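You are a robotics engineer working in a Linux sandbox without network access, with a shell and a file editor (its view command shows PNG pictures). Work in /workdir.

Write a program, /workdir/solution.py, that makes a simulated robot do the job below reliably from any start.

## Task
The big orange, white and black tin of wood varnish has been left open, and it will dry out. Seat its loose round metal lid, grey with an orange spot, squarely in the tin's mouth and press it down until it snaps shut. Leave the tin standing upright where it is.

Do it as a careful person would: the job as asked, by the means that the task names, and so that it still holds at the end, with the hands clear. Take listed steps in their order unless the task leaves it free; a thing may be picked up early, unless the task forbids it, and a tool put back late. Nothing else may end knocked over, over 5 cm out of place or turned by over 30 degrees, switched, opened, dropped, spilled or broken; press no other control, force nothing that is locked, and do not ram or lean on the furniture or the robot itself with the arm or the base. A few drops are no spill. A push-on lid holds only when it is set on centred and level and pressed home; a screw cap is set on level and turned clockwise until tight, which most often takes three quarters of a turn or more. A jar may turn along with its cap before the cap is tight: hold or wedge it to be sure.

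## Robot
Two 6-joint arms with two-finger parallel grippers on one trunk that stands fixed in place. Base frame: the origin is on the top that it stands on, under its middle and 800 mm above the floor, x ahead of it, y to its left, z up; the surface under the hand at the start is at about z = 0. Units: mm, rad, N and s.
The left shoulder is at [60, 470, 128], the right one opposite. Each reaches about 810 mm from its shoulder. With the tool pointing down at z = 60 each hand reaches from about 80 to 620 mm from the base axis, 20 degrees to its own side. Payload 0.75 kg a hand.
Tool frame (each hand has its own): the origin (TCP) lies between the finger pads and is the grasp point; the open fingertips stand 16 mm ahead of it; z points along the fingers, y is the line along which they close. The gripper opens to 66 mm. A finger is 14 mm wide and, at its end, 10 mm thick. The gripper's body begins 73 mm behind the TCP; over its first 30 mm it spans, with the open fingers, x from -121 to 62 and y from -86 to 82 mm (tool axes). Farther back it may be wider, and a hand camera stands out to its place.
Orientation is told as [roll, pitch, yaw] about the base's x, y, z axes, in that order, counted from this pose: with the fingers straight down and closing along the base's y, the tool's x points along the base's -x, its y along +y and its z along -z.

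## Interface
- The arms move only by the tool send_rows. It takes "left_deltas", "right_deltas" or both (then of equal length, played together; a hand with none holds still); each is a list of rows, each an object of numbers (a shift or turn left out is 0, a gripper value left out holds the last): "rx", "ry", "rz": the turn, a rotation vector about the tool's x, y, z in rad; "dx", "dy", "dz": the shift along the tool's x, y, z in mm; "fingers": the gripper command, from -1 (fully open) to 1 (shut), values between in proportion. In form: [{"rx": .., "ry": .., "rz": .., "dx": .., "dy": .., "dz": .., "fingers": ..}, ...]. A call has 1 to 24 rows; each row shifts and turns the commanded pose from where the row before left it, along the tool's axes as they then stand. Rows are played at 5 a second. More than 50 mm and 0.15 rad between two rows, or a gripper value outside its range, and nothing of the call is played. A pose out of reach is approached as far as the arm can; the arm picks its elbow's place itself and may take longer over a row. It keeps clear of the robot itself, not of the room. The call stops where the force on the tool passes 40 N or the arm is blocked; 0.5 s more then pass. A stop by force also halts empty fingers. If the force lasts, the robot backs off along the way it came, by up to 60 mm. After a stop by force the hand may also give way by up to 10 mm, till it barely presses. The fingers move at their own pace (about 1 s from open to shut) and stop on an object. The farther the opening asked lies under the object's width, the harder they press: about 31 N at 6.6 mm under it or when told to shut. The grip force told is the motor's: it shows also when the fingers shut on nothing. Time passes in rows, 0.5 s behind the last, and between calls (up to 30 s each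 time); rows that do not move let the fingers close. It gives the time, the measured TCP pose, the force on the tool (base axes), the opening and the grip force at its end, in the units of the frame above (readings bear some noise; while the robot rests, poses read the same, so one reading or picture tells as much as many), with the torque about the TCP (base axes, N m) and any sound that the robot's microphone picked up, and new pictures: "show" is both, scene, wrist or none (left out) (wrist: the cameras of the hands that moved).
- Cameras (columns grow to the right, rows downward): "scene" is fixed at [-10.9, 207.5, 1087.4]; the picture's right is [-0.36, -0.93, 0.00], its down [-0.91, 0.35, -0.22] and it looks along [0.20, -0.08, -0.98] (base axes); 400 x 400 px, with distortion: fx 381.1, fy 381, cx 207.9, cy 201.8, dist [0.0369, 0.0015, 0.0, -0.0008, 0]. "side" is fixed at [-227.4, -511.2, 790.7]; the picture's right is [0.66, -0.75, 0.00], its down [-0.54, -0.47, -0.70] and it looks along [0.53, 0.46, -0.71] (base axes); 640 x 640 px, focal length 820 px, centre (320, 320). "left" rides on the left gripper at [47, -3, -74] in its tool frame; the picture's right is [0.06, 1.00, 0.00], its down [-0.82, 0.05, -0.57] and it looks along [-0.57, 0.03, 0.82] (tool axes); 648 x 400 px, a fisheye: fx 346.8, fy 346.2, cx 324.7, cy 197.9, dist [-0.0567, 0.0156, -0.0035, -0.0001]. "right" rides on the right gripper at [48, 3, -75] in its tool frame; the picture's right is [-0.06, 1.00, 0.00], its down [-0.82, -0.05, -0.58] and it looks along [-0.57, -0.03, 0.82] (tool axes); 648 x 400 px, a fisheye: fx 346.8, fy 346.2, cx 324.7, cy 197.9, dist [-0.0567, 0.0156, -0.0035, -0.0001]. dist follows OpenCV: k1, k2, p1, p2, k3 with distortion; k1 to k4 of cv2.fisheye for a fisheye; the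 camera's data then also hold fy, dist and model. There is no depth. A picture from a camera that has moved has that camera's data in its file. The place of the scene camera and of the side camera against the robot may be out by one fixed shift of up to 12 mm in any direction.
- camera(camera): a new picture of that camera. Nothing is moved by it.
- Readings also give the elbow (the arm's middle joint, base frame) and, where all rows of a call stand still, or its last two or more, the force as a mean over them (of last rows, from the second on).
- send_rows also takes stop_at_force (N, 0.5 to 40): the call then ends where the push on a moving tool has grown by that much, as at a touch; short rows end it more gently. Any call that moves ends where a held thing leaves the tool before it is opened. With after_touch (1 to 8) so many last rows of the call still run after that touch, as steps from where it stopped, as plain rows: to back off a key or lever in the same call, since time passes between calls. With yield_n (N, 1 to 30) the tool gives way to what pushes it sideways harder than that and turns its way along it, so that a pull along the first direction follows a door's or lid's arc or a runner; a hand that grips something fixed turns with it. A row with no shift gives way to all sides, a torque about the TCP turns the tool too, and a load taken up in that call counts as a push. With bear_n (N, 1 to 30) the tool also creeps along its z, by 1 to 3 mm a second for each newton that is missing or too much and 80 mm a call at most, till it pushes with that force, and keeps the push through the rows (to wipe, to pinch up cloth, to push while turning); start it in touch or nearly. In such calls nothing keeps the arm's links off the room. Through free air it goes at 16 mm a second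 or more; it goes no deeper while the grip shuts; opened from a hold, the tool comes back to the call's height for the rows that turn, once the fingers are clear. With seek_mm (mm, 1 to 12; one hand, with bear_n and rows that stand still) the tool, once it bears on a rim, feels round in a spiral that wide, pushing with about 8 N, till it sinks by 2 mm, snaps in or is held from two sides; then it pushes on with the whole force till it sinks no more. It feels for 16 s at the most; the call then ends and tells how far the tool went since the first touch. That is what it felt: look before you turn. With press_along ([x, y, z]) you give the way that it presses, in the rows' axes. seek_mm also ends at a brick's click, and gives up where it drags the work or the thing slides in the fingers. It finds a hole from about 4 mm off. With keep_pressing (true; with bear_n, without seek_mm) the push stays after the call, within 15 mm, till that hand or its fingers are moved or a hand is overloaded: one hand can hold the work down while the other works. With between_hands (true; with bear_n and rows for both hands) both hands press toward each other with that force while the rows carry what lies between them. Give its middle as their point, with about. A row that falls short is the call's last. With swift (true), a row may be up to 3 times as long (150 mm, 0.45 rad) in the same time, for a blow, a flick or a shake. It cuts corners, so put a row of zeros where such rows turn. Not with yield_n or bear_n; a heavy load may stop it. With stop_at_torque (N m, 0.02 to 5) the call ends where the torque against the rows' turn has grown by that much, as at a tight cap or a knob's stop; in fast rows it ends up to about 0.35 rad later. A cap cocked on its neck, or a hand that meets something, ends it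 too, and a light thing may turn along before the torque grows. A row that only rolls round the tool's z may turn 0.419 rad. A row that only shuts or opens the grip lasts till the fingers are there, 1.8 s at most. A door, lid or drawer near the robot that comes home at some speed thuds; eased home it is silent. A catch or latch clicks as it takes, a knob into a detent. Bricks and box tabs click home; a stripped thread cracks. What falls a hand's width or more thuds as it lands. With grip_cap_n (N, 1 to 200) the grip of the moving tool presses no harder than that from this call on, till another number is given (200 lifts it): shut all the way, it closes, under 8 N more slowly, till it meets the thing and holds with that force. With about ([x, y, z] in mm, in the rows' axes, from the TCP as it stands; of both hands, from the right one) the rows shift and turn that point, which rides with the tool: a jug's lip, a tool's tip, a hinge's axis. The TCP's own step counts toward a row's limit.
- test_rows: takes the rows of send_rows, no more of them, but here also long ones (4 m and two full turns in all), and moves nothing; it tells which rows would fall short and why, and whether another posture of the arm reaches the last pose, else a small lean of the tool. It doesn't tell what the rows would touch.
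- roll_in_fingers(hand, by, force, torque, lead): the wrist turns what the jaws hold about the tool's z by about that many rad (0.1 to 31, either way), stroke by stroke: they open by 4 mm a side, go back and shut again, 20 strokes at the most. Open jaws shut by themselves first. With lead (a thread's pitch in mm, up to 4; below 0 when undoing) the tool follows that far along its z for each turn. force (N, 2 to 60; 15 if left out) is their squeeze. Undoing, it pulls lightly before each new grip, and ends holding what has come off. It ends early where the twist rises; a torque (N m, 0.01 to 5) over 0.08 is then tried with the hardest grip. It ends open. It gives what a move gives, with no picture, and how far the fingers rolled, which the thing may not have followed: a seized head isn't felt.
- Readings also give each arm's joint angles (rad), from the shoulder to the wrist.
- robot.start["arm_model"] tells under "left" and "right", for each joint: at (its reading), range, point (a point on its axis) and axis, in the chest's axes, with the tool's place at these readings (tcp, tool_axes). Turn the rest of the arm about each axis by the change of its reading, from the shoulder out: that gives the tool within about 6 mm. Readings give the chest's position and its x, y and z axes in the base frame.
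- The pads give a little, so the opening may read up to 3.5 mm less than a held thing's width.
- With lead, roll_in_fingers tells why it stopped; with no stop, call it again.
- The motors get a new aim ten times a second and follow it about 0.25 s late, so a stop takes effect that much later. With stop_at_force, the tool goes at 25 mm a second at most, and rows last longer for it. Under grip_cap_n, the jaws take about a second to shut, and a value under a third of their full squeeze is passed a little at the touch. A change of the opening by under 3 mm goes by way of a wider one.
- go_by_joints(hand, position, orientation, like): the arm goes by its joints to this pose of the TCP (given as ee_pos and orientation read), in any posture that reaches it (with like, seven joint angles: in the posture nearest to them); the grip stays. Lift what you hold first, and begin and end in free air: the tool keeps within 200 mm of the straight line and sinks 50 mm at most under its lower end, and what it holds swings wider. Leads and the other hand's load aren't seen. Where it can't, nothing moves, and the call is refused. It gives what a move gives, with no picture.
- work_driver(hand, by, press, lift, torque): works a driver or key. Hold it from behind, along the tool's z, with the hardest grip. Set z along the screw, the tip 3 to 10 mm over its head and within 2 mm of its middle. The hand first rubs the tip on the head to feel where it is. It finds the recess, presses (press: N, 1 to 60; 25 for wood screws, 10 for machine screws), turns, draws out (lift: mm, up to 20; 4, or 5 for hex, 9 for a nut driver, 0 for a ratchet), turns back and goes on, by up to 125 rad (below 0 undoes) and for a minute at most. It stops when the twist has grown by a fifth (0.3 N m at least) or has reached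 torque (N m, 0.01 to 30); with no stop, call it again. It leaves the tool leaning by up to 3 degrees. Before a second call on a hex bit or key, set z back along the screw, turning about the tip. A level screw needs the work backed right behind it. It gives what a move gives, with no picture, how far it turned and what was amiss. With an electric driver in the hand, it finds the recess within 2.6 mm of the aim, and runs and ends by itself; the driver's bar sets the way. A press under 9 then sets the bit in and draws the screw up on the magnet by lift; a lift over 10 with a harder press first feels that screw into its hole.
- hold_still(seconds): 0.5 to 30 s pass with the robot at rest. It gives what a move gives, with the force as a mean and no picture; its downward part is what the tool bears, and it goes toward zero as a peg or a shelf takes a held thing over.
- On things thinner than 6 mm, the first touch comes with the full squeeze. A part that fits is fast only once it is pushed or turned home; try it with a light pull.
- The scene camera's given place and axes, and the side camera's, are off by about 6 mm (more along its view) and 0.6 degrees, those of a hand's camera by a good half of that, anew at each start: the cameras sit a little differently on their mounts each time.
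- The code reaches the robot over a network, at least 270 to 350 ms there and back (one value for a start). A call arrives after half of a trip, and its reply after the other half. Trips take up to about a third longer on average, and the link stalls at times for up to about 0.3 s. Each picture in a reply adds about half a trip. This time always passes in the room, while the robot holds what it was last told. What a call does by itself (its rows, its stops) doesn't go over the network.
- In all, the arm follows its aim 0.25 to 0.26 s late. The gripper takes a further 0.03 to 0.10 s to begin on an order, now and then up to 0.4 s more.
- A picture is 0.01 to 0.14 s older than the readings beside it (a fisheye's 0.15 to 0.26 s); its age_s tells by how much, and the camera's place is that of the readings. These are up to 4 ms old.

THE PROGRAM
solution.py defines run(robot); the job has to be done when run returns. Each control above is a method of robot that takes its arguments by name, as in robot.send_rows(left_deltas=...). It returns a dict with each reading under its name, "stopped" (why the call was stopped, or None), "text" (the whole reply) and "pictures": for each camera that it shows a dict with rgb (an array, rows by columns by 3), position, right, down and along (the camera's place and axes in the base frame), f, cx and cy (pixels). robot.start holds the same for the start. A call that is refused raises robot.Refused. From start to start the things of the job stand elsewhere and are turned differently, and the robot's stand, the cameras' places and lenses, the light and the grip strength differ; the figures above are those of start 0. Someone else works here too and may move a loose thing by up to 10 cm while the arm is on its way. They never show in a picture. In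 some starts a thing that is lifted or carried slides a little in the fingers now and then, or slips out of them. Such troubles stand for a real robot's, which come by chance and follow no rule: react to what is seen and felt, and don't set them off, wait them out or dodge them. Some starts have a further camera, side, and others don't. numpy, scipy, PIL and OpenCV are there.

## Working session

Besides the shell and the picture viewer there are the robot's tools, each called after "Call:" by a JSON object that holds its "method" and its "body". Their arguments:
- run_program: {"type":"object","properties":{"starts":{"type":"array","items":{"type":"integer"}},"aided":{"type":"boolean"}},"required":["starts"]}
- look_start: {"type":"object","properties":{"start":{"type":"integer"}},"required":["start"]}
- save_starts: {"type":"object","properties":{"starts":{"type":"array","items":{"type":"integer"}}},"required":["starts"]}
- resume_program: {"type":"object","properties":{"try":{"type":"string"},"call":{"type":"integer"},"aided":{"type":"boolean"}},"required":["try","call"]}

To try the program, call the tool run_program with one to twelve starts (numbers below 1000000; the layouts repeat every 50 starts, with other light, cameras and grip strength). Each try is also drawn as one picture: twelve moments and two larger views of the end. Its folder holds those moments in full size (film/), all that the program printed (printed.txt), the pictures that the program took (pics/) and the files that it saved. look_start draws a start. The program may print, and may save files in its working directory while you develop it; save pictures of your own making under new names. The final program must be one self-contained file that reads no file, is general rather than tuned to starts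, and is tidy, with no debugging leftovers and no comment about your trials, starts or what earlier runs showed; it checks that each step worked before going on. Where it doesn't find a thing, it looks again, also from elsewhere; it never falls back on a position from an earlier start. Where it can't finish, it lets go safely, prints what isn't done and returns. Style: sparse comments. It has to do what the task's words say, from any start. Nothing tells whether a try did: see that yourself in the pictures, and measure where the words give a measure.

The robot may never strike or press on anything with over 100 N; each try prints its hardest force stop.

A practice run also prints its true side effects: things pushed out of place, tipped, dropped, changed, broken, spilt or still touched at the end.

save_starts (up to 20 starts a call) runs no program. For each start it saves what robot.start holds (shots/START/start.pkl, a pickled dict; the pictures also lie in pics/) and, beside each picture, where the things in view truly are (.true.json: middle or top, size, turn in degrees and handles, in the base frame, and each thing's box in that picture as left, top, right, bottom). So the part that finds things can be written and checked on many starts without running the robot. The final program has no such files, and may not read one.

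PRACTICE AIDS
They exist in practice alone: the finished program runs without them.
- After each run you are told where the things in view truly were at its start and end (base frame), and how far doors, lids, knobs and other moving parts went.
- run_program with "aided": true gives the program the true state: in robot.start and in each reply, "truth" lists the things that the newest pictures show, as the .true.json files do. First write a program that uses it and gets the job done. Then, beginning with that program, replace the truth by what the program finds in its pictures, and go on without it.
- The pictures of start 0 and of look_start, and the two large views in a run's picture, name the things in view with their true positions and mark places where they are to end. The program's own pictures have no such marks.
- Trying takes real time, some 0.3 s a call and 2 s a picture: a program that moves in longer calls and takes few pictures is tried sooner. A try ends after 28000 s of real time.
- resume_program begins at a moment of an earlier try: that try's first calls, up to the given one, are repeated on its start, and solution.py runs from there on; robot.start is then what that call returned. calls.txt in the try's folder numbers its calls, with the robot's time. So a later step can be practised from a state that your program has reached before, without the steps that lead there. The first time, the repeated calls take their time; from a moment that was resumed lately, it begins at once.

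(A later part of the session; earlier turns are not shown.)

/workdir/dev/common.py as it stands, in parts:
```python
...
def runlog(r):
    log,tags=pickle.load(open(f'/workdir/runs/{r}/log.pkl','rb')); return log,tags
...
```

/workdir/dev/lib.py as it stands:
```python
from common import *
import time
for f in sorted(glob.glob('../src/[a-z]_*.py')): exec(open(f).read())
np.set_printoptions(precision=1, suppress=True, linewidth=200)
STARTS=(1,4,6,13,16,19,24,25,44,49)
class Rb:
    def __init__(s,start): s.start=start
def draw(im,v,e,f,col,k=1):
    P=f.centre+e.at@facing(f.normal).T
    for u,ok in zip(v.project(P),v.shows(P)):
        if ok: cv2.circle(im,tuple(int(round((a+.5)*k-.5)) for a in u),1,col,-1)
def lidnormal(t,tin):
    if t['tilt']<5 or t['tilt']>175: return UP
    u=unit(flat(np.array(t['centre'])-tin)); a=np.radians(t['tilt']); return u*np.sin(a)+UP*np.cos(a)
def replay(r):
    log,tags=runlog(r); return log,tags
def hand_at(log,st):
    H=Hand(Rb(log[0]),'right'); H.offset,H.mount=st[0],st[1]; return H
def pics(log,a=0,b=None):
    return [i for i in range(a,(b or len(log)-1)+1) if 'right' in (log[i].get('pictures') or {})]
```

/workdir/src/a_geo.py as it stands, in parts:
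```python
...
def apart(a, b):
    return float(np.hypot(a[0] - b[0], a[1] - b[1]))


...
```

Call:
{"method": "run_program", "body": {"starts": [109,111,132,133,134,138,140,142,145,147,148,149], "aided": true}}

```text
start 109: the program ran to its end; ended at 245 s after 93 calls; force stops 0; side effects: none; picture: runs/029_start109/film.png
truly, at the start (base frame, mm): wood varnish tin middle [166.0, -93.0, 59.0], turned 70.0 degrees; plywood offcut middle [410.0, 495.0, 5.0], turned -145.0 degrees; model table middle [310.0, 325.0, 51.0], turned 172.0 degrees; plywood offcut middle [385.0, 550.0, 5.0], turned 160.0 degrees; paint mixing cup middle [260.0, 435.0, 23.0], turned 180.0 degrees; beeswax block middle [275.0, 540.0, 11.0], turned -85.0 degrees; battery charger middle [520.0, 550.0, 14.0], turned -90.0 degrees; model stool middle [480.0, 290.0, 38.0], turned -168.0 degrees; sanding block middle [425.0, 660.0, 15.0], turned -176.0 degrees; sponge middle [275.0, 655.0, 16.0]; charging lead middle [603.0, 310.0, 2.0]; blue art brush middle [430.0, 205.0, 5.0], turned -3.0 degrees; rinsing glass middle [265.0, 205.0, 46.0], turned 180.0 degrees; lid middle [242.0, -209.0, 2.0], turned -105.0 degrees; red art brush middle [425.0, 165.0, 5.0], turned 3.0 degrees; teach arm upper link middle [563.0, -92.0, 127.0], turned to -0.0 degrees (shut 0.0, open 60.0)
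truly, at the end (base frame, mm): wood varnish tin middle [166.0, -97.0, 59.0], turned 68.0 degrees; model table middle [310.0, 325.0, 51.0], turned 172.0 degrees; paint mixing cup middle [260.0, 435.0, 23.0], turned 180.0 degrees; beeswax block middle [275.0, 540.0, 11.0], turned -85.0 degrees; plywood offcut middle [410.0, 495.0, 5.0], turned -145.0 degrees; plywood offcut middle [385.0, 550.0, 5.0], turned 160.0 degrees; model stool middle [480.0, 290.0, 38.0], turned -168.0 degrees; sponge middle [275.0, 655.0, 16.0]; small wooden chair middle [627.0, -531.0, 165.0], turned 174.0 degrees; rinsing glass middle [265.0, 205.0, 46.0], turned 180.0 degrees; battery charger middle [520.0, 550.0, 14.0], turned -90.0 degrees; sanding block middle [425.0, 660.0, 15.0], turned -176.0 degrees; turntable plate middle [623.0, -541.0, 72.0], turned to 0.0 degrees (shut 0.0, open 90.0); lid middle [166.0, -97.0, 119.0], turned -118.0 degrees; blue art brush middle [430.0, 205.0, 5.0], turned -3.0 degrees; red art brush middle [425.0, 165.0, 5.0], turned 3.0 degrees
truly, parts that move: teach arm upper link turns from 0 (shut) to 60 (open) degrees: -0 at the start, -0 to -0 on the way, -0 at the end; teach arm fore link turns from 0 (shut) to 100 (open) degrees: 0 at the start, 0 to 0 on the way, 0 at the end; turntable plate turns from 0 (shut) to 90 (open) degrees: 0 at the start, 0 to 0 on the way, 0 at the end; teach arm hand turns from 0 (shut) to 110 (open) degrees: 0 at the start, 0 to 0 on the way, 0 at the end
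Setback: the close look doesn't show the lid
The lid is shut, and the tin stands where it stood.
drag rais rais lay cent pres put_

start 111: the program ran to its end; ended at 544 s after 202 calls; force stops 0; side effects: small paint tin was pushed out of place; picture: runs/029_start111/film.png
truly, at the start (base frame, mm): wood varnish tin middle [162.0, -110.0, 59.0], turned -70.0 degrees; plywood offcut middle [410.0, 495.0, 5.0], turned -145.0 degrees; model table middle [310.0, 325.0, 51.0], turned 172.0 degrees; plywood offcut middle [385.0, 550.0, 5.0], turned 160.0 degrees; paint mixing cup middle [260.0, 435.0, 23.0], turned 180.0 degrees; beeswax block middle [275.0, 540.0, 11.0], turned -85.0 degrees; battery charger middle [520.0, 550.0, 14.0], turned -90.0 degrees; model stool middle [480.0, 290.0, 38.0], turned -168.0 degrees; sanding block middle [425.0, 660.0, 15.0], turned -176.0 degrees; sponge middle [275.0, 655.0, 16.0]; battery charger plug middle [628.0, 665.0, 78.0], turned -90.0 degrees; charging lead middle [603.0, 310.0, 2.0]; blue art brush middle [430.0, 205.0, 5.0], turned -3.0 degrees; rinsing glass middle [265.0, 205.0, 46.0], turned 180.0 degrees; small wooden chair middle [627.0, -531.0, 165.0], turned 174.0 degrees; red art brush middle [425.0, 165.0, 5.0], turned 3.0 degrees
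truly, at the end (base frame, mm): wood varnish tin middle [203.0, -198.0, 59.0], turned -73.0 degrees; model table middle [310.0, 325.0, 51.0], turned 172.0 degrees; paint mixing cup middle [260.0, 435.0, 23.0], turned 180.0 degrees; beeswax block middle [275.0, 540.0, 11.0], turned -85.0 degrees; plywood offcut middle [410.0, 495.0, 5.0], turned -145.0 degrees; lid middle [202.0, -199.0, 119.0], turned -83.0 degrees; plywood offcut middle [385.0, 550.0, 5.0], turned 160.0 degrees; model stool middle [480.0, 290.0, 38.0], turned -168.0 degrees; small wooden chair middle [627.0, -531.0, 165.0], turned 174.0 degrees; sponge middle [275.0, 655.0, 16.0]; rinsing glass middle [265.0, 205.0, 46.0], turned 180.0 degrees; battery charger middle [520.0, 550.0, 14.0], turned -90.0 degrees; sanding block middle [425.0, 660.0, 15.0], turned -176.0 degrees; turntable plate middle [623.0, -541.0, 72.0], turned to 0.0 degrees (shut 0.0, open 90.0); blue art brush middle [430.0, 205.0, 5.0], turned -3.0 degrees; red art brush middle [425.0, 165.0, 5.0], turned 3.0 degrees
truly, parts that move: turntable plate turns from 0 (shut) to 90 (open) degrees: 0 at the start, 0 to 0 on the way, 0 at the end; teach arm fore link turns from 0 (shut) to 100 (open) degrees: 0 at the start, 0 to 0 on the way, 0 at the end; teach arm upper link turns from 0 (shut) to 60 (open) degrees: -0 at the start, -0 to -0 on the way, -0 at the end; teach arm hand turns from 0 (shut) to 110 (open) degrees: 0 at the start, 0 to 0 on the way, 0 at the end; teach arm swivel turns from 0 (shut) to -45 (open) degrees: -0 at the start, -0 to -0 on the way, -0 at the end
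Setback: the close look doesn't show the lid
Setback: the fingers didn't get the lid
Setback: the fingers didn't get the lid
Setback: the close look doesn't show the lid
Setback: the fingers didn't get the lid
Setback: the fingers didn't get the lid
Setback: the close look doesn't show the lid
The lid is shut, and the tin stands where it stood.
drag rais rais rais rais rais rais rais rais lay cent pres put_ put_ put_

start 132: the program ran to its end; ended at 261 s after 93 calls; force stops 0; side effects: none; picture: runs/029_start132/film.png
truly, at the start (base frame, mm): wood varnish tin middle [161.0, 21.0, 59.0], turned 66.0 degrees; lid of the blue paint middle [350.0, 145.0, 45.0], turned 180.0 degrees; lid of the green paint middle [270.0, 145.0, 45.0], turned 180.0 degrees; lid of the red paint middle [430.0, 145.0, 45.0], turned 180.0 degrees; pot of blue paint middle [350.0, 145.0, 24.0], turned 180.0 degrees; pot of green paint middle [270.0, 145.0, 24.0], turned 180.0 degrees; pot of red paint middle [430.0, 145.0, 24.0], turned 180.0 degrees; rinsing glass middle [265.0, 255.0, 46.0], turned 180.0 degrees; red art brush middle [425.0, 215.0, 5.0], turned 3.0 degrees; stirring stick middle [480.0, 95.0, 2.0], turned -4.0 degrees; blue art brush middle [430.0, 255.0, 5.0], turned -3.0 degrees; teach arm upper link middle [563.0, -42.0, 127.0], turned to -0.0 degrees (shut 0.0, open 60.0); model table middle [310.0, 375.0, 51.0], turned 172.0 degrees; model stool middle [480.0, 340.0, 38.0], turned -168.0 degrees; teach arm fore link middle [554.0, -68.0, 90.0], turned to 0.0 degrees (shut 0.0, open 100.0); teach arm swivel middle [587.0, -17.0, 85.0], turned to -0.0 degrees (shut 0.0, open -45.0)
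truly, at the end (base frame, mm): wood varnish tin middle [162.0, 18.0, 59.0], turned 68.0 degrees; model table middle [310.0, 375.0, 51.0], turned 172.0 degrees; paint mixing cup middle [260.0, 485.0, 23.0], turned 180.0 degrees; model stool middle [480.0, 340.0, 38.0], turned -168.0 degrees; beeswax block middle [275.0, 590.0, 11.0], turned -85.0 degrees; plywood offcut middle [410.0, 545.0, 5.0], turned -145.0 degrees; rinsing glass middle [265.0, 255.0, 46.0], turned 180.0 degrees; plywood offcut middle [385.0, 600.0, 5.0], turned 160.0 degrees; small wooden chair middle [627.0, -481.0, 165.0], turned 174.0 degrees; blue art brush middle [430.0, 255.0, 5.0], turned -3.0 degrees; sponge middle [275.0, 705.0, 16.0]; battery charger middle [520.0, 600.0, 14.0], turned -90.0 degrees; turntable plate middle [623.0, -491.0, 72.0], turned to 0.0 degrees (shut 0.0, open 90.0); lid of the green paint middle [270.0, 145.0, 45.0], turned 180.0 degrees; lid of the blue paint middle [350.0, 145.0, 45.0], turned 180.0 degrees; red art brush middle [425.0, 215.0, 5.0], turned 3.0 degrees
truly, parts that move: teach arm upper link turns from 0 (shut) to 60 (open) degrees: -0 at the start, -0 to -0 on the way, -0 at the end; teach arm fore link turns from 0 (shut) to 100 (open) degrees: 0 at the start, 0 to 0 on the way, 0 at the end; teach arm swivel turns from 0 (shut) to -45 (open) degrees: -0 at the start, -0 to -0 on the way, -0 at the end; turntable plate turns from 0 (shut) to 90 (open) degrees: 0 at the start, 0 to 0 on the way, 0 at the end; teach arm hand turns from 0 (shut) to 110 (open) degrees: 0 at the start, 0 to 0 on the way, 0 at the end
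The lid is shut, and the tin stands where it stood.
drag rais lay cent pres put_

start 133: the program ran to its end; ended at 275 s after 98 calls; force stops 0; side effects: none; picture: runs/029_start133/film.png
truly, at the start (base frame, mm): wood varnish tin middle [164.0, 40.0, 59.0], turned -1.0 degrees; lid of the blue paint middle [350.0, 145.0, 45.0], turned 180.0 degrees; lid of the green paint middle [270.0, 145.0, 45.0], turned 180.0 degrees; lid of the red paint middle [430.0, 145.0, 45.0], turned 180.0 degrees; pot of blue paint middle [350.0, 145.0, 24.0], turned 180.0 degrees; pot of green paint middle [270.0, 145.0, 24.0], turned 180.0 degrees; rinsing glass middle [265.0, 255.0, 46.0], turned 180.0 degrees; pot of red paint middle [430.0, 145.0, 24.0], turned 180.0 degrees; red art brush middle [425.0, 215.0, 5.0], turned 3.0 degrees; model table middle [310.0, 375.0, 51.0], turned 172.0 degrees; blue art brush middle [430.0, 255.0, 5.0], turned -3.0 degrees; stirring stick middle [480.0, 95.0, 2.0], turned -4.0 degrees; lid middle [200.0, -105.0, 2.0], turned 180.0 degrees; model stool middle [480.0, 340.0, 38.0], turned -168.0 degrees; teach arm upper link middle [563.0, -42.0, 127.0], turned to -0.0 degrees (shut 0.0, open 60.0); teach arm fore link middle [554.0, -68.0, 90.0], turned to 0.0 degrees (shut 0.0, open 100.0)
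truly, at the end (base frame, mm): wood varnish tin middle [160.0, 37.0, 59.0], turned 0.0 degrees; model table middle [310.0, 375.0, 51.0], turned 172.0 degrees; paint mixing cup middle [260.0, 485.0, 23.0], turned 180.0 degrees; beeswax block middle [275.0, 590.0, 11.0], turned -85.0 degrees; model stool middle [480.0, 340.0, 38.0], turned -168.0 degrees; plywood offcut middle [410.0, 545.0, 5.0], turned -145.0 degrees; rinsing glass middle [265.0, 255.0, 46.0], turned 180.0 degrees; plywood offcut middle [385.0, 600.0, 5.0], turned 160.0 degrees; small wooden chair middle [627.0, -481.0, 165.0], turned 174.0 degrees; sponge middle [275.0, 705.0, 16.0]; blue art brush middle [430.0, 255.0, 5.0], turned -3.0 degrees; battery charger middle [520.0, 600.0, 14.0], turned -90.0 degrees; turntable plate middle [623.0, -491.0, 72.0], turned to 0.0 degrees (shut 0.0, open 90.0); lid of the green paint middle [270.0, 145.0, 45.0], turned 180.0 degrees; lid of the blue paint middle [350.0, 145.0, 45.0], turned 180.0 degrees; red art brush middle [425.0, 215.0, 5.0], turned 3.0 degrees
truly, parts that move: teach arm upper link turns from 0 (shut) to 60 (open) degrees: -0 at the start, -0 to -0 on the way, -0 at the end; teach arm fore link turns from 0 (shut) to 100 (open) degrees: 0 at the start, 0 to 0 on the way, 0 at the end; teach arm hand turns from 0 (shut) to 110 (open) degrees: 0 at the start, 0 to 0 on the way, 0 at the end; teach arm swivel turns from 0 (shut) to -45 (open) degrees: -0 at the start, -0 to -0 on the way, -0 at the end; turntable plate turns from 0 (shut) to 90 (open) degrees: 0 at the start, 0 to 0 on the way, 0 at the end
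The lid is shut, and the tin stands where it stood.
drag rais lay cent pres put_

start 134: the program ran to its end; ended at 258 s after 97 calls; force stops 0; side effects: none; picture: runs/029_start134/film.png
truly, at the start (base frame, mm): wood varnish tin middle [199.0, -87.0, 59.0], turned 171.0 degrees; model table middle [310.0, 325.0, 51.0], turned 172.0 degrees; plywood offcut middle [410.0, 495.0, 5.0], turned -145.0 degrees; plywood offcut middle [385.0, 550.0, 5.0], turned 160.0 degrees; paint mixing cup middle [260.0, 435.0, 23.0], turned 180.0 degrees; beeswax block middle [275.0, 540.0, 11.0], turned -85.0 degrees; battery charger middle [520.0, 550.0, 14.0], turned -90.0 degrees; model stool middle [480.0, 290.0, 38.0], turned -168.0 degrees; small wooden chair middle [627.0, -531.0, 165.0], turned 174.0 degrees; sanding block middle [425.0, 660.0, 15.0], turned -176.0 degrees; sponge middle [275.0, 655.0, 16.0]; turntable plate middle [623.0, -541.0, 72.0], turned to 0.0 degrees (shut 0.0, open 90.0); battery charger plug middle [628.0, 665.0, 78.0], turned -90.0 degrees; battery charger cord middle [574.0, 642.0, 11.0]; lid middle [207.0, -234.0, 2.0], turned -169.0 degrees; charging lead middle [603.0, 310.0, 2.0]
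truly, at the end (base frame, mm): wood varnish tin middle [198.0, -90.0, 59.0], turned 171.0 degrees; model table middle [310.0, 325.0, 51.0], turned 172.0 degrees; paint mixing cup middle [260.0, 435.0, 23.0], turned 180.0 degrees; beeswax block middle [275.0, 540.0, 11.0], turned -85.0 degrees; plywood offcut middle [410.0, 495.0, 5.0], turned -145.0 degrees; plywood offcut middle [385.0, 550.0, 5.0], turned 160.0 degrees; model stool middle [480.0, 290.0, 38.0], turned -168.0 degrees; sponge middle [275.0, 655.0, 16.0]; small wooden chair middle [627.0, -531.0, 165.0], turned 174.0 degrees; rinsing glass middle [265.0, 205.0, 46.0], turned 180.0 degrees; battery charger middle [520.0, 550.0, 14.0], turned -90.0 degrees; sanding block middle [425.0, 660.0, 15.0], turned -176.0 degrees; turntable plate middle [623.0, -541.0, 72.0], turned to 0.0 degrees (shut 0.0, open 90.0); blue art brush middle [430.0, 205.0, 5.0], turned -3.0 degrees; lid middle [199.0, -90.0, 119.0], turned -59.0 degrees; red art brush middle [425.0, 165.0, 5.0], turned 3.0 degrees
truly, parts that move: turntable plate turns from 0 (shut) to 90 (open) degrees: 0 at the start, 0 to 0 on the way, 0 at the end; teach arm fore link turns from 0 (shut) to 100 (open) degrees: 0 at the start, 0 to 0 on the way, 0 at the end; teach arm upper link turns from 0 (shut) to 60 (open) degrees: -0 at the start, -0 to -0 on the way, -0 at the end; teach arm hand turns from 0 (shut) to 110 (open) degrees: 0 at the start, 0 to 0 on the way, 0 at the end; teach arm swivel turns from 0 (shut) to -45 (open) degrees: -0 at the start, -0 to -0 on the way, -0 at the end
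Setback: the close look doesn't show the lid
The lid is shut, and the tin stands where it stood.
drag rais rais lay cent pres put_

start 138: the program ran to its end; ended at 265 s after 111 calls; force stops 0; side effects: none; picture: runs/029_start138/film.png
truly, at the start (base frame, mm): wood varnish tin middle [88.0, -202.0, 59.0], turned -10.0 degrees; sanding block middle [425.0, 510.0, 15.0], turned -176.0 degrees; plywood offcut middle [385.0, 400.0, 5.0], turned 160.0 degrees; sponge middle [275.0, 505.0, 16.0]; battery charger middle [520.0, 400.0, 14.0], turned -90.0 degrees; plywood offcut middle [410.0, 345.0, 5.0], turned -145.0 degrees; battery charger plug middle [628.0, 515.0, 78.0], turned -90.0 degrees; beeswax block middle [275.0, 390.0, 11.0], turned -85.0 degrees; battery charger cord middle [574.0, 492.0, 11.0]; lid middle [200.0, -305.0, 2.0], turned 180.0 degrees; paint mixing cup middle [260.0, 285.0, 23.0], turned -180.0 degrees; teach arm fore link middle [554.0, -267.0, 90.0], turned to 0.0 degrees (shut 0.0, open 100.0); teach arm upper link middle [563.0, -242.0, 127.0], turned to -0.0 degrees (shut 0.0, open 60.0); model table middle [310.0, 175.0, 51.0], turned 172.0 degrees; teach arm hand middle [549.0, -251.0, 38.0], turned to 0.0 degrees (shut 0.0, open 110.0); small wooden chair middle [627.0, -681.0, 165.0], turned 174.0 degrees
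truly, at the end (base frame, mm): wood varnish tin middle [87.0, -202.0, 59.0], turned -4.0 degrees; sponge middle [275.0, 505.0, 16.0]; beeswax block middle [275.0, 390.0, 11.0], turned -85.0 degrees; plywood offcut middle [385.0, 400.0, 5.0], turned 160.0 degrees; sanding block middle [425.0, 510.0, 15.0], turned -176.0 degrees; paint mixing cup middle [260.0, 285.0, 23.0], turned -180.0 degrees; plywood offcut middle [410.0, 345.0, 5.0], turned -145.0 degrees; model table middle [310.0, 175.0, 51.0], turned 172.0 degrees; teach arm upper link middle [563.0, -242.0, 127.0], turned to -0.0 degrees (shut 0.0, open 60.0); teach arm fore link middle [554.0, -267.0, 90.0], turned to 0.0 degrees (shut 0.0, open 100.0); battery charger middle [520.0, 400.0, 14.0], turned -90.0 degrees; lid middle [89.0, -204.0, 119.0], turned 169.0 degrees; battery charger plug middle [628.0, 515.0, 78.0], turned -90.0 degrees; teach arm hand middle [549.0, -251.0, 38.0], turned to 0.0 degrees (shut 0.0, open 110.0); battery charger cord middle [574.0, 492.0, 11.0]; small wooden chair middle [627.0, -681.0, 165.0], turned 174.0 degrees
truly, parts that move: teach arm fore link turns from 0 (shut) to 100 (open) degrees: 0 at the start, 0 to 0 on the way, 0 at the end; teach arm upper link turns from 0 (shut) to 60 (open) degrees: -0 at the start, -0 to -0 on the way, -0 at the end; teach arm hand turns from 0 (shut) to 110 (open) degrees: 0 at the start, 0 to 0 on the way, 0 at the end; teach arm swivel turns from 0 (shut) to -45 (open) degrees: -0 at the start, -0 to -0 on the way, -0 at the end
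The lid is shut, and the tin stands where it stood.
drag drag drag rais lay cent pres put_

start 140: the program ran to its end; ended at 198 s after 82 calls; force stops 0; side effects: none; picture: runs/029_start140/film.png
truly, at the start (base frame, mm): wood varnish tin middle [153.0, -159.0, 59.0], turned 0.0 degrees; model table middle [310.0, 425.0, 51.0], turned 172.0 degrees; model stool middle [480.0, 390.0, 38.0], turned -168.0 degrees; paint mixing cup middle [260.0, 535.0, 23.0], turned -180.0 degrees; plywood offcut middle [410.0, 595.0, 5.0], turned -145.0 degrees; blue art brush middle [430.0, 305.0, 5.0], turned -3.0 degrees; rinsing glass middle [265.0, 305.0, 46.0], turned 180.0 degrees; small wooden chair middle [627.0, -431.0, 165.0], turned 174.0 degrees; plywood offcut middle [385.0, 650.0, 5.0], turned 160.0 degrees; beeswax block middle [275.0, 640.0, 11.0], turned -85.0 degrees; battery charger middle [520.0, 650.0, 14.0], turned -90.0 degrees; red art brush middle [425.0, 265.0, 5.0], turned 3.0 degrees; charging lead middle [602.0, 410.0, 2.0]; turntable plate middle [624.0, -441.0, 72.0], turned to 0.0 degrees (shut 0.0, open 90.0); lid of the red paint middle [430.0, 195.0, 45.0], turned 180.0 degrees; lid of the blue paint middle [350.0, 195.0, 45.0], turned 180.0 degrees
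truly, at the end (base frame, mm): wood varnish tin middle [152.0, -155.0, 59.0], turned 2.0 degrees; model table middle [310.0, 425.0, 51.0], turned 172.0 degrees; paint mixing cup middle [260.0, 535.0, 23.0], turned -180.0 degrees; rinsing glass middle [265.0, 305.0, 46.0], turned 180.0 degrees; model stool middle [480.0, 390.0, 38.0], turned -168.0 degrees; plywood offcut middle [410.0, 595.0, 5.0], turned -145.0 degrees; small wooden chair middle [627.0, -431.0, 165.0], turned 174.0 degrees; beeswax block middle [275.0, 640.0, 11.0], turned -85.0 degrees; blue art brush middle [430.0, 305.0, 5.0], turned -3.0 degrees; lid of the green paint middle [270.0, 195.0, 45.0], turned 180.0 degrees; lid of the blue paint middle [350.0, 195.0, 45.0], turned 180.0 degrees; plywood offcut middle [385.0, 650.0, 5.0], turned 160.0 degrees; lid middle [153.0, -156.0, 119.0], turned -24.0 degrees; red art brush middle [425.0, 265.0, 5.0], turned 3.0 degrees; lid of the red paint middle [430.0, 195.0, 45.0], turned 180.0 degrees; pot of green paint middle [270.0, 195.0, 24.0], turned 180.0 degrees
truly, parts that move: turntable plate turns from 0 (shut) to 90 (open) degrees: 0 at the start, 0 to 0 on the way, 0 at the end; teach arm fore link turns from 0 (shut) to 100 (open) degrees: 0 at the start, 0 to 0 on the way, 0 at the end; teach arm upper link turns from 0 (shut) to 60 (open) degrees: -0 at the start, -0 to -0 on the way, -0 at the end; teach arm hand turns from 0 (shut) to 110 (open) degrees: 0 at the start, 0 to 0 on the way, 0 at the end; teach arm swivel turns from 0 (shut) to -45 (open) degrees: -0 at the start, -0 to -0 on the way, -0 at the end
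The lid is shut, and the tin stands where it stood.
drag rais lay cent pres put_

start 142: the program ran to its end; ended at 224 s after 96 calls; force stops 0; side effects: none; picture: runs/029_start142/film.png
truly, at the start (base frame, mm): wood varnish tin middle [79.0, -235.0, 59.0], turned -3.0 degrees; sanding block middle [425.0, 510.0, 15.0], turned -176.0 degrees; plywood offcut middle [385.0, 400.0, 5.0], turned 160.0 degrees; sponge middle [275.0, 505.0, 16.0]; battery charger plug middle [628.0, 515.0, 78.0], turned -90.0 degrees; battery charger middle [520.0, 400.0, 14.0], turned -90.0 degrees; plywood offcut middle [410.0, 345.0, 5.0], turned -145.0 degrees; beeswax block middle [275.0, 390.0, 11.0], turned -85.0 degrees; lid middle [200.0, -305.0, 2.0], turned 180.0 degrees; battery charger cord middle [574.0, 492.0, 11.0]; paint mixing cup middle [260.0, 285.0, 23.0], turned -180.0 degrees; model table middle [310.0, 175.0, 51.0], turned 172.0 degrees; teach arm upper link middle [563.0, -242.0, 127.0], turned to -0.0 degrees (shut 0.0, open 60.0); teach arm fore link middle [554.0, -267.0, 90.0], turned to 0.0 degrees (shut 0.0, open 100.0); teach arm hand middle [549.0, -251.0, 38.0], turned to 0.0 degrees (shut 0.0, open 110.0); model stool middle [480.0, 140.0, 38.0], turned -168.0 degrees
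truly, at the end (base frame, mm): wood varnish tin middle [79.0, -236.0, 59.0], turned 3.0 degrees; sponge middle [275.0, 505.0, 16.0]; beeswax block middle [275.0, 390.0, 11.0], turned -85.0 degrees; plywood offcut middle [385.0, 400.0, 5.0], turned 160.0 degrees; sanding block middle [425.0, 510.0, 15.0], turned -176.0 degrees; paint mixing cup middle [260.0, 285.0, 23.0], turned -180.0 degrees; plywood offcut middle [410.0, 345.0, 5.0], turned -145.0 degrees; model table middle [310.0, 175.0, 51.0], turned 172.0 degrees; lid middle [79.0, -236.0, 119.0], turned -171.0 degrees; teach arm upper link middle [563.0, -242.0, 127.0], turned to -0.0 degrees (shut 0.0, open 60.0); teach arm fore link middle [554.0, -267.0, 90.0], turned to 0.0 degrees (shut 0.0, open 100.0); battery charger middle [520.0, 400.0, 14.0], turned -90.0 degrees; battery charger plug middle [628.0, 515.0, 78.0], turned -90.0 degrees; teach arm hand middle [549.0, -251.0, 38.0], turned to 0.0 degrees (shut 0.0, open 110.0); battery charger cord middle [574.0, 492.0, 11.0]; teach arm swivel middle [587.0, -217.0, 85.0], turned to -0.0 degrees (shut 0.0, open -45.0)
truly, parts that move: teach arm upper link turns from 0 (shut) to 60 (open) degrees: -0 at the start, -0 to -0 on the way, -0 at the end; teach arm fore link turns from 0 (shut) to 100 (open) degrees: 0 at the start, 0 to 0 on the way, 0 at the end; teach arm hand turns from 0 (shut) to 110 (open) degrees: 0 at the start, 0 to 0 on the way, 0 at the end; teach arm swivel turns from 0 (shut) to -45 (open) degrees: -0 at the start, -0 to -0 on the way, -0 at the end
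The lid is shut, and the tin stands where it stood.
drag drag rais lay cent pres put_

start 145: the program ran to its end; ended at 205 s after 59 calls; force stops 0; side effects: none; picture: runs/029_start145/film.png
truly, at the start (base frame, mm): wood varnish tin middle [117.0, -78.0, 59.0], turned 98.0 degrees; model table middle [310.0, 375.0, 51.0], turned 172.0 degrees; plywood offcut middle [410.0, 545.0, 5.0], turned -145.0 degrees; model stool middle [480.0, 340.0, 38.0], turned -168.0 degrees; paint mixing cup middle [260.0, 485.0, 23.0], turned -180.0 degrees; plywood offcut middle [385.0, 600.0, 5.0], turned 160.0 degrees; beeswax block middle [275.0, 590.0, 11.0], turned -85.0 degrees; battery charger middle [520.0, 600.0, 14.0], turned -90.0 degrees; blue art brush middle [430.0, 255.0, 5.0], turned -3.0 degrees; rinsing glass middle [265.0, 255.0, 46.0], turned 180.0 degrees; sanding block middle [425.0, 710.0, 15.0], turned -176.0 degrees; charging lead middle [602.0, 360.0, 2.0]; sponge middle [275.0, 705.0, 16.0]; red art brush middle [425.0, 215.0, 5.0], turned 3.0 degrees; battery charger cord middle [574.0, 692.0, 11.0]; battery charger plug middle [628.0, 715.0, 78.0], turned -90.0 degrees
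truly, at the end (base frame, mm): wood varnish tin middle [117.0, -78.0, 59.0], turned 98.0 degrees; model table middle [310.0, 375.0, 51.0], turned 172.0 degrees; paint mixing cup middle [260.0, 485.0, 23.0], turned -180.0 degrees; model stool middle [480.0, 340.0, 38.0], turned -168.0 degrees; beeswax block middle [275.0, 590.0, 11.0], turned -85.0 degrees; plywood offcut middle [410.0, 545.0, 5.0], turned -145.0 degrees; rinsing glass middle [265.0, 255.0, 46.0], turned 180.0 degrees; small wooden chair middle [627.0, -481.0, 165.0], turned 174.0 degrees; plywood offcut middle [385.0, 600.0, 5.0], turned 160.0 degrees; turntable plate middle [624.0, -491.0, 72.0], turned to 0.0 degrees (shut 0.0, open 90.0); blue art brush middle [430.0, 255.0, 5.0], turned -3.0 degrees; sponge middle [275.0, 705.0, 16.0]; battery charger middle [520.0, 600.0, 14.0], turned -90.0 degrees; lid of the green paint middle [270.0, 145.0, 45.0], turned 180.0 degrees; lid of the blue paint middle [350.0, 145.0, 45.0], turned 180.0 degrees; red art brush middle [425.0, 215.0, 5.0], turned 3.0 degrees
truly, parts that move: turntable plate turns from 0 (shut) to 90 (open) degrees: 0 at the start, 0 to 0 on the way, 0 at the end; teach arm upper link turns from 0 (shut) to 60 (open) degrees: -0 at the start, -0 to -0 on the way, -0 at the end; teach arm fore link turns from 0 (shut) to 100 (open) degrees: 0 at the start, 0 to 0 on the way, 0 at the end; teach arm hand turns from 0 (shut) to 110 (open) degrees: 0 at the start, 0 to 0 on the way, 0 at the end; teach arm swivel turns from 0 (shut) to -45 (open) degrees: -0 at the start, -0 to -0 on the way, -0 at the end
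Setback: the fingers didn't get the lid
Setback: no way to centre the lid
Setback: no way to centre the lid
Setback: no way to centre the lid
Setback: no way to centre the lid
Setback: no way to centre the lid
Setback: no way to centre the lid
Setback: no way to centre the lid
Not done: the lid is not shut on the tin.
take take lay cent cent cent cent cent cent cent

start 147: the program ran to its end; ended at 221 s after 85 calls; force stops 0; side effects: none; picture: runs/029_start147/film.png
truly, at the start (base frame, mm): wood varnish tin middle [105.0, -170.0, 59.0], turned -142.0 degrees; lid of the green paint middle [270.0, -55.0, 45.0], turned 180.0 degrees; lid of the blue paint middle [350.0, -55.0, 45.0], turned 180.0 degrees; rinsing glass middle [265.0, 55.0, 46.0], turned 180.0 degrees; pot of green paint middle [270.0, -55.0, 24.0], turned 180.0 degrees; pot of blue paint middle [350.0, -55.0, 24.0], turned 180.0 degrees; model table middle [310.0, 175.0, 51.0], turned 172.0 degrees; lid of the red paint middle [430.0, -55.0, 45.0], turned 180.0 degrees; pot of red paint middle [430.0, -55.0, 24.0], turned 180.0 degrees; red art brush middle [425.0, 15.0, 5.0], turned 3.0 degrees; blue art brush middle [430.0, 55.0, 5.0], turned -3.0 degrees; model stool middle [480.0, 140.0, 38.0], turned -168.0 degrees; stirring stick middle [480.0, -105.0, 2.0], turned -4.0 degrees; lid middle [200.0, -305.0, 2.0], turned 180.0 degrees; paint mixing cup middle [260.0, 285.0, 23.0], turned 180.0 degrees; teach arm upper link middle [563.0, -242.0, 127.0], turned to -0.0 degrees (shut 0.0, open 60.0)
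truly, at the end (base frame, mm): wood varnish tin middle [107.0, -174.0, 59.0], turned -145.0 degrees; sponge middle [275.0, 505.0, 16.0]; beeswax block middle [275.0, 390.0, 11.0], turned -85.0 degrees; plywood offcut middle [385.0, 400.0, 5.0], turned 160.0 degrees; sanding block middle [425.0, 510.0, 15.0], turned -176.0 degrees; paint mixing cup middle [260.0, 285.0, 23.0], turned 180.0 degrees; plywood offcut middle [410.0, 345.0, 5.0], turned -145.0 degrees; model table middle [310.0, 175.0, 51.0], turned 172.0 degrees; battery charger middle [520.0, 400.0, 14.0], turned -90.0 degrees; teach arm upper link middle [563.0, -242.0, 127.0], turned to -0.0 degrees (shut 0.0, open 60.0); teach arm fore link middle [554.0, -268.0, 90.0], turned to 0.0 degrees (shut 0.0, open 100.0); lid middle [107.0, -174.0, 119.0], turned -166.0 degrees; battery charger cord middle [574.0, 492.0, 11.0]; teach arm hand middle [549.0, -251.0, 38.0], turned to 0.0 degrees (shut 0.0, open 110.0); small wooden chair middle [627.0, -681.0, 165.0], turned 174.0 degrees; teach arm swivel middle [587.0, -217.0, 85.0], turned to -0.0 degrees (shut 0.0, open -45.0)
truly, parts that move: teach arm upper link turns from 0 (shut) to 60 (open) degrees: -0 at the start, -0 to -0 on the way, -0 at the end; teach arm fore link turns from 0 (shut) to 100 (open) degrees: 0 at the start, 0 to 0 on the way, 0 at the end; teach arm hand turns from 0 (shut) to 110 (open) degrees: 0 at the start, 0 to 0 on the way, 0 at the end; teach arm swivel turns from 0 (shut) to -45 (open) degrees: -0 at the start, -0 to -0 on the way, -0 at the end
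The lid is shut, and the tin stands where it stood.
drag rais lay cent pres put_

start 148: the program ran to its end; ended at 741 s after 183 calls; force stops 0; side effects: none; picture: runs/029_start148/film.png
truly, at the start (base frame, mm): wood varnish tin middle [177.0, -30.0, 59.0], turned 114.0 degrees; lid of the blue paint middle [350.0, 145.0, 45.0], turned 180.0 degrees; lid of the green paint middle [270.0, 145.0, 45.0], turned 180.0 degrees; lid of the red paint middle [430.0, 145.0, 45.0], turned 180.0 degrees; pot of blue paint middle [350.0, 145.0, 24.0], turned 180.0 degrees; pot of green paint middle [270.0, 145.0, 24.0], turned 180.0 degrees; pot of red paint middle [430.0, 145.0, 24.0], turned 180.0 degrees; rinsing glass middle [265.0, 255.0, 46.0], turned 180.0 degrees; red art brush middle [425.0, 215.0, 5.0], turned 3.0 degrees; stirring stick middle [480.0, 95.0, 2.0], turned -4.0 degrees; blue art brush middle [430.0, 255.0, 5.0], turned -3.0 degrees; teach arm upper link middle [563.0, -42.0, 127.0], turned to -0.0 degrees (shut 0.0, open 60.0); model table middle [310.0, 375.0, 51.0], turned 172.0 degrees; teach arm fore link middle [554.0, -68.0, 90.0], turned to 0.0 degrees (shut 0.0, open 100.0); model stool middle [480.0, 340.0, 38.0], turned -168.0 degrees; teach arm swivel middle [587.0, -17.0, 85.0], turned to -0.0 degrees (shut 0.0, open -45.0)
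truly, at the end (base frame, mm): wood varnish tin middle [172.0, -33.0, 59.0], turned 115.0 degrees; model table middle [310.0, 375.0, 51.0], turned 172.0 degrees; paint mixing cup middle [260.0, 485.0, 23.0], turned 180.0 degrees; beeswax block middle [275.0, 590.0, 11.0], turned -85.0 degrees; model stool middle [480.0, 340.0, 38.0], turned -168.0 degrees; plywood offcut middle [410.0, 545.0, 5.0], turned -145.0 degrees; rinsing glass middle [265.0, 255.0, 46.0], turned 180.0 degrees; plywood offcut middle [385.0, 600.0, 5.0], turned 160.0 degrees; small wooden chair middle [627.0, -481.0, 165.0], turned 174.0 degrees; sponge middle [275.0, 705.0, 16.0]; blue art brush middle [430.0, 255.0, 5.0], turned -3.0 degrees; turntable plate middle [623.0, -491.0, 72.0], turned to 0.0 degrees (shut 0.0, open 90.0); lid of the green paint middle [270.0, 145.0, 45.0], turned 180.0 degrees; lid of the blue paint middle [350.0, 145.0, 45.0], turned 180.0 degrees; red art brush middle [425.0, 215.0, 5.0], turned 3.0 degrees; sanding block middle [425.0, 710.0, 15.0], turned -176.0 degrees
truly, parts that move: teach arm upper link turns from 0 (shut) to 60 (open) degrees: -0 at the start, -0 to -0 on the way, -0 at the end; teach arm fore link turns from 0 (shut) to 100 (open) degrees: 0 at the start, 0 to 0 on the way, 0 at the end; teach arm swivel turns from 0 (shut) to -45 (open) degrees: -0 at the start, -0 to -0 on the way, -0 at the end; turntable plate turns from 0 (shut) to 90 (open) degrees: 0 at the start, 0 to 0 on the way, 0 at the end; teach arm hand turns from 0 (shut) to 110 (open) degrees: 0 at the start, 0 to 0 on the way, 0 at the end
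Setback: the lid is nowhere to be seen
Setback: the lid is nowhere to be seen
Setback: the lid is nowhere to be seen
Setback: the close look doesn't show the lid
Setback: the lid is nowhere to be seen
Setback: the lid is nowhere to be seen
Setback: the lid is nowhere to be seen
The lid is shut, and the tin stands where it stood.
drag rais rais lay cent pres put_

start 149: the program ran to its end; ended at 126 s after 46 calls; force stops 0; side effects: none; picture: runs/029_start149/film.png
truly, at the start (base frame, mm): wood varnish tin middle [159.0, -73.0, 59.0], turned -170.0 degrees; model table middle [310.0, 425.0, 51.0], turned 172.0 degrees; model stool middle [480.0, 390.0, 38.0], turned -168.0 degrees; paint mixing cup middle [260.0, 535.0, 23.0], turned 180.0 degrees; plywood offcut middle [410.0, 595.0, 5.0], turned -145.0 degrees; blue art brush middle [430.0, 305.0, 5.0], turned -3.0 degrees; rinsing glass middle [265.0, 305.0, 46.0], turned 180.0 degrees; plywood offcut middle [385.0, 650.0, 5.0], turned 160.0 degrees; beeswax block middle [275.0, 640.0, 11.0], turned -85.0 degrees; battery charger middle [520.0, 650.0, 14.0], turned -90.0 degrees; red art brush middle [425.0, 265.0, 5.0], turned 3.0 degrees; charging lead middle [603.0, 410.0, 2.0]; lid of the red paint middle [430.0, 195.0, 45.0], turned 180.0 degrees; lid of the blue paint middle [350.0, 195.0, 45.0], turned 180.0 degrees; lid middle [200.0, -55.0, 119.0], turned 180.0 degrees; small wooden chair middle [627.0, -431.0, 165.0], turned 174.0 degrees
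truly, at the end (base frame, mm): wood varnish tin middle [161.0, -72.0, 59.0], turned -176.0 degrees; model table middle [310.0, 425.0, 51.0], turned 172.0 degrees; paint mixing cup middle [260.0, 535.0, 23.0], turned 180.0 degrees; rinsing glass middle [265.0, 305.0, 46.0], turned 180.0 degrees; model stool middle [480.0, 390.0, 38.0], turned -168.0 degrees; plywood offcut middle [410.0, 595.0, 5.0], turned -145.0 degrees; small wooden chair middle [627.0, -431.0, 165.0], turned 174.0 degrees; beeswax block middle [275.0, 640.0, 11.0], turned -85.0 degrees; blue art brush middle [430.0, 305.0, 5.0], turned -3.0 degrees; lid of the green paint middle [270.0, 195.0, 45.0], turned 180.0 degrees; lid of the blue paint middle [350.0, 195.0, 45.0], turned 180.0 degrees; plywood offcut middle [385.0, 650.0, 5.0], turned 160.0 degrees; red art brush middle [425.0, 265.0, 5.0], turned 3.0 degrees; lid of the red paint middle [430.0, 195.0, 45.0], turned 180.0 degrees; pot of green paint middle [270.0, 195.0, 24.0], turned 180.0 degrees; pot of blue paint middle [350.0, 195.0, 24.0], turned 180.0 degrees
truly, parts that move: teach arm fore link turns from 0 (shut) to 100 (open) degrees: 0 at the start, 0 to 0 on the way, 0 at the end; teach arm upper link turns from 0 (shut) to 60 (open) degrees: -0 at the start, -0 to -0 on the way, -0 at the end; teach arm hand turns from 0 (shut) to 110 (open) degrees: 0 at the start, 0 to 0 on the way, 0 at the end; teach arm swivel turns from 0 (shut) to -45 (open) degrees: -0 at the start, -0 to -0 on the way, -0 at the end; turntable plate turns from 0 (shut) to 90 (open) degrees: 0 at the start, 0 to 0 on the way, 0 at the end
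The lid is shut, and the tin stands where it stood.
cent pres put_
```

```bash
cd /workdir/dev; for s in 111 145 148 138; do echo == $s; cat ../runs/029_start$s/stages.txt | cut -c1-100 | awk '!s[$1$3$4$5]++'; done
```

```text
== 111
prepare 7 off [ 0.  -0.6 -0.3  2.5  0.3 -0.7]
survey 10 B [  79.4 -111.6    3. ] t0 home [-0.7 -1. ] | [  78. -113.    2.] t180
look_close 12 fix [ 2.1  1.5 -6.8] 0.88
drag 17 
survey 20 B [ 65.9 -86.7   3. ] t0 home [-1.1 -0.6] | [ 66. -90.   2.] t180
look_close 22 
raise_flat 22 open 47.9
survey 26 B [ 65.8 -86.7   3. ] t0 home [-0.7 -0.8] | [ 66. -90.   2.] t180
look_close 28 fix [0. 0. 0.] 0.76
raise_flat 42 open 0.0
survey 46 B [ 68.5 -90.6   3. ] t0 home [-4.7  5. ] | [ 69. -95.   2.] t180
look_close 48 fix [ 4.   0.9 -4.7] 0.71
survey 65 B [ 66.2 -86.3   3. ] t0 home [-7.9  8.6] | [ 67. -90.   2.] t180
raise_flat 67 open 48.1
survey 91 B [ 70.4 -90.8   3. ] t0 home [-12.6  14.4] | [ 71. -93.   2.] t180
look_close 93 fix [ 3.1  1.5 -2.8] 0.73
survey 110 B [ 63.2 -82.9   3. ] t0 home [-14.1  16.8] | [ 64. -86.   2.] t180
raise_flat 112 open 47.7
survey 116 B [ 62.9 -81.7   3. ] t0 home [-15.1  16.5] | [ 64. -86.   2.] t180
raise_flat 134 open 2.5
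lay 144 
survey 147 F [-26.1 -13.4 120. ] t1 home [-28.7  33.5] | [-27. -14. 119.] t0
look_close 149 fix [0.1 0.2 1.6] 0.92
HEARD 152 snap
centre 154 
survey 156 F [ -0.5  -0.6 120. ] t0 home [-23.9  36.7] | [  0.  -2. 119.] t0
look_close 158 fix [-0.1 -0.   1.5] 0.92
press 174 
look_close 178 fix [0.5 0.  1.7] 0.92
put_back 183 
survey 185 F [ -0.9   0.1 120. ] t1 home [-20.6  38. ] | [  0.  -1. 119.] t0
look_close 186 fix [0.  0.2 1.6] 0.92
survey 193 F [ -0.8  -0.  120. ] t0 home [-20.6  38. ] | [ -1.  -1. 119.] t0
look_close 194 fix [0.4 0.4 1.8] 0.92
== 145
prepare 7 off [-0.  -0.3 -0.8  2.4  0.6  3.1]
survey 14 F [ 54.  -23.1  50.9] t82 home [-0.6 -0.1] | [ 55. -26.  51.] t82
look_close 16 fix [ 7.  -0.9  2.2] 0.87
take_leaning 21 open 0.0
survey 31 F [65.6 -3.6 51.2] t78 home [-1.  -0.1] | [67. -6. 51.] t78
look_close 33 fix [ 5.1 -2.3 -0.7] 0.84
take_leaning 38 open 2.7
lay 49 
survey 52 F [-26.3  11.9 120. ] t1 home [-4.6  3.8] | [-29.  15. 119.] t0
centre 52 
survey 53 F [-29.7  14.8 120. ] t0 home [-1.   0.8] | [-29.  15. 119.] t0
survey 54 F [-30.   14.5 120. ] t0 home [-0.6  0. ] | [-29.  15. 119.] t0
survey 55 F [-30.1  14.5 120. ] t0 home [-0.9  1.1] | [-29.  15. 119.] t0
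survey 56 F [-30.   14.3 120. ] t0 home [-0.7  0.1] | [-29.  15. 119.] t0
survey 57 F [-29.9  14.5 120. ] t0 home [-0.8  1.2] | [-29.  15. 119.] t0
== 148
prepare 7 off [ 0.  -0.4 -0.3  2.2 -2.8 -1.1]
survey 9 B [  -2.9 -154.7    3. ] t0 home [ 5.5 -1.5] | [  -5. -155.    2.] t180
look_close 11 fix [-3.9  2.2 -4.1] 0.87
drag 17 
survey 33 
survey 72 B [  21.4 -107.2    3. ] t0 home [ 5.  -0.4] | [  20. -109.    2.] t180
look_close 74 
raise_flat 74 open 47.8
survey 117 B [  21.3 -107.2    3. ] t0 home [ 4.9 -0.4] | [  20. -109.    2.] t180
look_close 119 fix [0. 0. 0.] 0.73
raise_flat 135 open 2.3
lay 145 
survey 147 F [  4.7 -33.  120. ] t0 home [-3. 17.] | [  5. -34. 119.] t0
look_close 149 fix [ 3.1 -3.5 -0.7] 0.92
centre 154 
survey 156 F [ -0.3  -0.2 120. ] t0 home [ 0.8 22.2] | [  0.  -1. 119.] t0
look_close 157 fix [ 0.4 -1.8 -0.7] 0.92
HEARD 163 snap
press 171 
look_close 174 fix [-0.5 -0.7 -0.5] 0.92
put_back 179 
survey 181 F [ -0.2   0.4 120. ] t0 home [-0.6 -2.7] | [  0.   0. 119.] t0
== 138
prepare 7 off [ 0.  -0.7 -0.1 -0.1  1.5  1.9]
survey 9 F [ 109.7 -104.5    3. ] t0 home [-0.2 -0.4] | [ 112. -103.    2.] t0
look_close 10 fix [ 1.8  6.1 -0.8] 0.94
drag 20 
survey 22 F [ 109.1 -103.     3. ] t0 home [-0.2 -0.5] | [ 112. -101.    2.] t0
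look_close 23 fix [ 1.9  6.6 -0.5] 0.94
survey 34 F [ 92.3 -81.5   3. ] t0 home [-0.4 -0.4] | [ 94. -80.   2.] t0
survey 46 F [ 85.4 -70.5   3. ] t0 home [-0.1 -0.3] | [ 88. -69.   2.] t0
look_close 47 fix [ 2.2  3.2 -0.8] 0.90
raise_flat 64 open 2.1
lay 73 
survey 75 F [ 23.4  -9.7 120. ] t0 home [-19.5  15. ] | [ 23. -10. 119.] t0
look_close 76 fix [-1.9  1.1 -0.7] 0.92
HEARD 79 snap
centre 81 
survey 83 F [  0.8  -0.9 120. ] t0 home [-27.4  19.7] | [  1.  -2. 119.] t0
look_close 84 fix [-0.8  0.2 -0.5] 0.92
press 98 
survey 100 F [  1.   -0.8 120. ] t0 home [-20.6  21.3] | [  1.  -1. 119.] t0
look_close 102 fix [-2.5  1.6  0. ] 0.92
put_back 107 
survey 109 F [  0.9  -0.9 120. ] t0 home [-1.4 -1.3] | [  2.  -2. 119.] t0
```

```bash
cd /workdir/dev; tail -22 ../runs/029_start111/stages.txt | cut -c1-100; python3 - <<'EOF'
from lib import *
log,tags=runlog('029_start111')
last=None
for i,rep in enumerate(log):
    for t in rep.get('truth') or []:
        if t['name']=='wood varnish tin' and (last is None or apart(last,t['centre'])>3):
            last=t['centre']; print(i,'%.0f'%rep.get('time_s',0),last,t.get('tilt'),[x[0] for x in tags if x[1]<=i<=x[2]])
EOF
python3 tr.py 029_start111 raise_flat 1 | cut -c1-180
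```

```text
raise_flat 112 open 47.7
survey 116 B [ 62.9 -81.7   3. ] t0 home [-15.1  16.5] | [ 64. -86.   2.] t180
look_close 118 fix [0. 0. 0.] 0.85
raise_flat 134 open 2.5
lay 144 
survey 147 F [-26.1 -13.4 120. ] t1 home [-28.7  33.5] | [-27. -14. 119.] t0
look_close 149 fix [0.1 0.2 1.6] 0.92
HEARD 152 snap
centre 154 
survey 156 F [ -0.5  -0.6 120. ] t0 home [-23.9  36.7] | [  0.  -2. 119.] t0
look_close 158 fix [-0.1 -0.   1.5] 0.92
press 174 
survey 177 F [ -0.5  -0.6 120. ] t0 home [-20.6  38. ] | [ -1.  -1. 119.] t0
look_close 178 fix [0.5 0.  1.7] 0.92
put_back 183 
survey 185 F [ -0.9   0.1 120. ] t1 home [-20.6  38. ] | [  0.  -1. 119.] t0
look_close 186 fix [0.  0.2 1.6] 0.92
put_back 191 
survey 193 F [ -0.8  -0.  120. ] t0 home [-20.6  38. ] | [ -1.  -1. 119.] t0
look_close 194 fix [0.4 0.4 1.8] 0.92
put_back 199 
survey 201 F [ -0.9  -0.2 120. ] t0 home [-1.2 -2.5] | [ -1.  -1. 119.] t0
0 0 [162.0, -110.0, 59.0] 0 []
37 124 [158.0, -105.0, 59.0] 0 ['raise_flat']
56 173 [156.0, -101.0, 59.0] 0 ['raise_flat']
82 245 [151.0, -95.0, 59.0] 0 ['raise_flat']
101 294 [149.0, -92.0, 59.0] 0 ['raise_flat']
126 360 [146.0, -90.0, 59.0] 0 ['raise_flat']
127 363 [139.0, -81.0, 59.0] 0 ['raise_flat']
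133 376 [135.0, -75.0, 59.0] 0 ['raise_flat']
152 429 [138.0, -73.0, 59.0] 0 ['centre']
173 464 [143.0, -71.0, 59.0] 0 ['press']
181 488 [160.0, -110.0, 59.0] 0 ['put_back']
182 489 [162.0, -114.0, 59.0] 0 ['put_back']
189 509 [183.0, -154.0, 59.0] 0 ['put_back']
197 530 [202.0, -196.0, 59.0] 0 ['put_back']
right u [-0.6  0.8  0. ] tin [ 162. -110.   59.] mine [ 155.  -107.8  117. ]
27 103.5 tip [-163.9   -3.8  167.5] z [-3.9 -1.3] x [-0.3  1. ] op 48.1 f 0 F [ 1.9 -1.1  6.6] | L [-111.6   -0.     2. ] 180 T [ 0.  0. 59.] 0
28 106.5 tip [-174.8   -2.9   85.4] z [-3.8  0.1] x [-0.  1.] op 48.1 f 0 F [ 1.4 -2.3  6.6] | L [-111.6   -0.     2. ] 180 T [ 0.  0. 59.] 0
29 108.2 tip [-202.6   -3.2   42.5] z [-4.  -0.3] x [-0.  1.] op 48.1 f 0 F [ 1.6 -1.8  6.6] | L [-111.6   -0.     2. ] 180 T [ 0.  0. 59.] 0
30 109.6 tip [-203.4   -3.6   11.7] z [-4.  -0.1] x [-0.  1.] op 48.1 f 0 F [ 0.6 -3.6  7.1] | L [-111.6   -0.     2. ] 180 T [ 0.  0. 59.] 0
31 110.6 tip [-202.9   -3.4    9.6] z [-4.  -0.1] x [-0.  1.] op 48.2 f 1 F [ 0.2 -1.6 11.4] | L [-111.6   -0.     2. ] 180 T [ 0.  0. 59.] 0
32 111.6 tip [-202.9   -3.3    9.5] z [-4.  -0.1] x [-0.  1.] op 48.2 f 1 F [-0.1  1.7 16. ] | L [-111.6   -0.     2. ] 180 T [ 0.  0. 59.] 0
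33 112.6 tip [-202.9   -3.3    9.5] z [-4.1 -0.1] x [-0.  1.] op 48.2 f 0 F [ 1.9  1.1 21.5] | L [-111.6   -0.     2. ] 180 T [ 0.  0. 59.] 0
34 114.6 tip [-181.6   -1.7    8.6] z [-4.1 -0.1] x [-0.  1.] op 48.2 f 0 F [-4.2 11.8 -0.8] | L [-110.2    0.2    2. ] 180 T [ 0.  0. 59.] 0
35 118.0 tip [-153.9   -3.3   62.2] z [-3.6 -0.2] x [-0.  1.] op 48.2 f 0 F [-1.5  1.1 -8.9] | L [-110.2    0.2    2. ] 180 T [ 0.  0. 59.] 0
36 121.2 tip [-114.1   -3.1   81.8] z [24.1  0.4] x [-0.  1.] op 48.2 f 0 F [ 2.3 -0.4  4.7] | L [-110.2    0.2    2. ] 180 T [ 0.  0. 59.] 0
37 123.6 tip [-69.3  -2.9  83.9] z [41.1 -0. ] x [-0.  1.] op 47.7 f 0 F [-2.7 -2.5  5.7] | L [-110.2    0.2    2. ] 180 T [ 6.4  0.3 59. ] 0
38 125.6 tip [-73.7  -1.  103.2] z [42.6  0.9] x [-0.  1.] op 47.9 f 0 F [  1.5   1.4 -10.3] | L [-110.2    0.2    2. ] 180 T [ 6.4  0.3 59. ] 0
39 126.8 tip [-75.   -1.8 103.7] z [42.6  0.8] x [-0.  1.] op 47.9 f 0 F [ 0.6 -2.3 -7.9] | L [-110.2    0.2    2. ] 180 T [ 6.4  0.3 59. ] 0
40 128.4 tip [-69.5  -2.   84.4] z [39.8  0.5] x [-0.  1.] op 47.9 f 0 F [-6.4 -1.8  9.9] | L [-110.2    0.2    2. ] 180 T [ 7.2 -0.3 59. ] 0
41 131.1 tip [-84.1  -1.   66.3] z [38.5  0.9] x [-0.  1.] op 0.0 f 20 F [ 1.1 -1.4  5.9] | L [-110.2    0.2    2. ] 180 T [ 7.2 -0.3 59. ] 0
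42 133.5 tip [-114.    -1.6  108.3] z [38.5  0.6] x [-0.  1.] op 0.0 f 20 F [ 0.9  0.2 -9. ] | L [-110.2    0.2    2. ] 180 T [ 7.2 -0.3 59. ] 0
```

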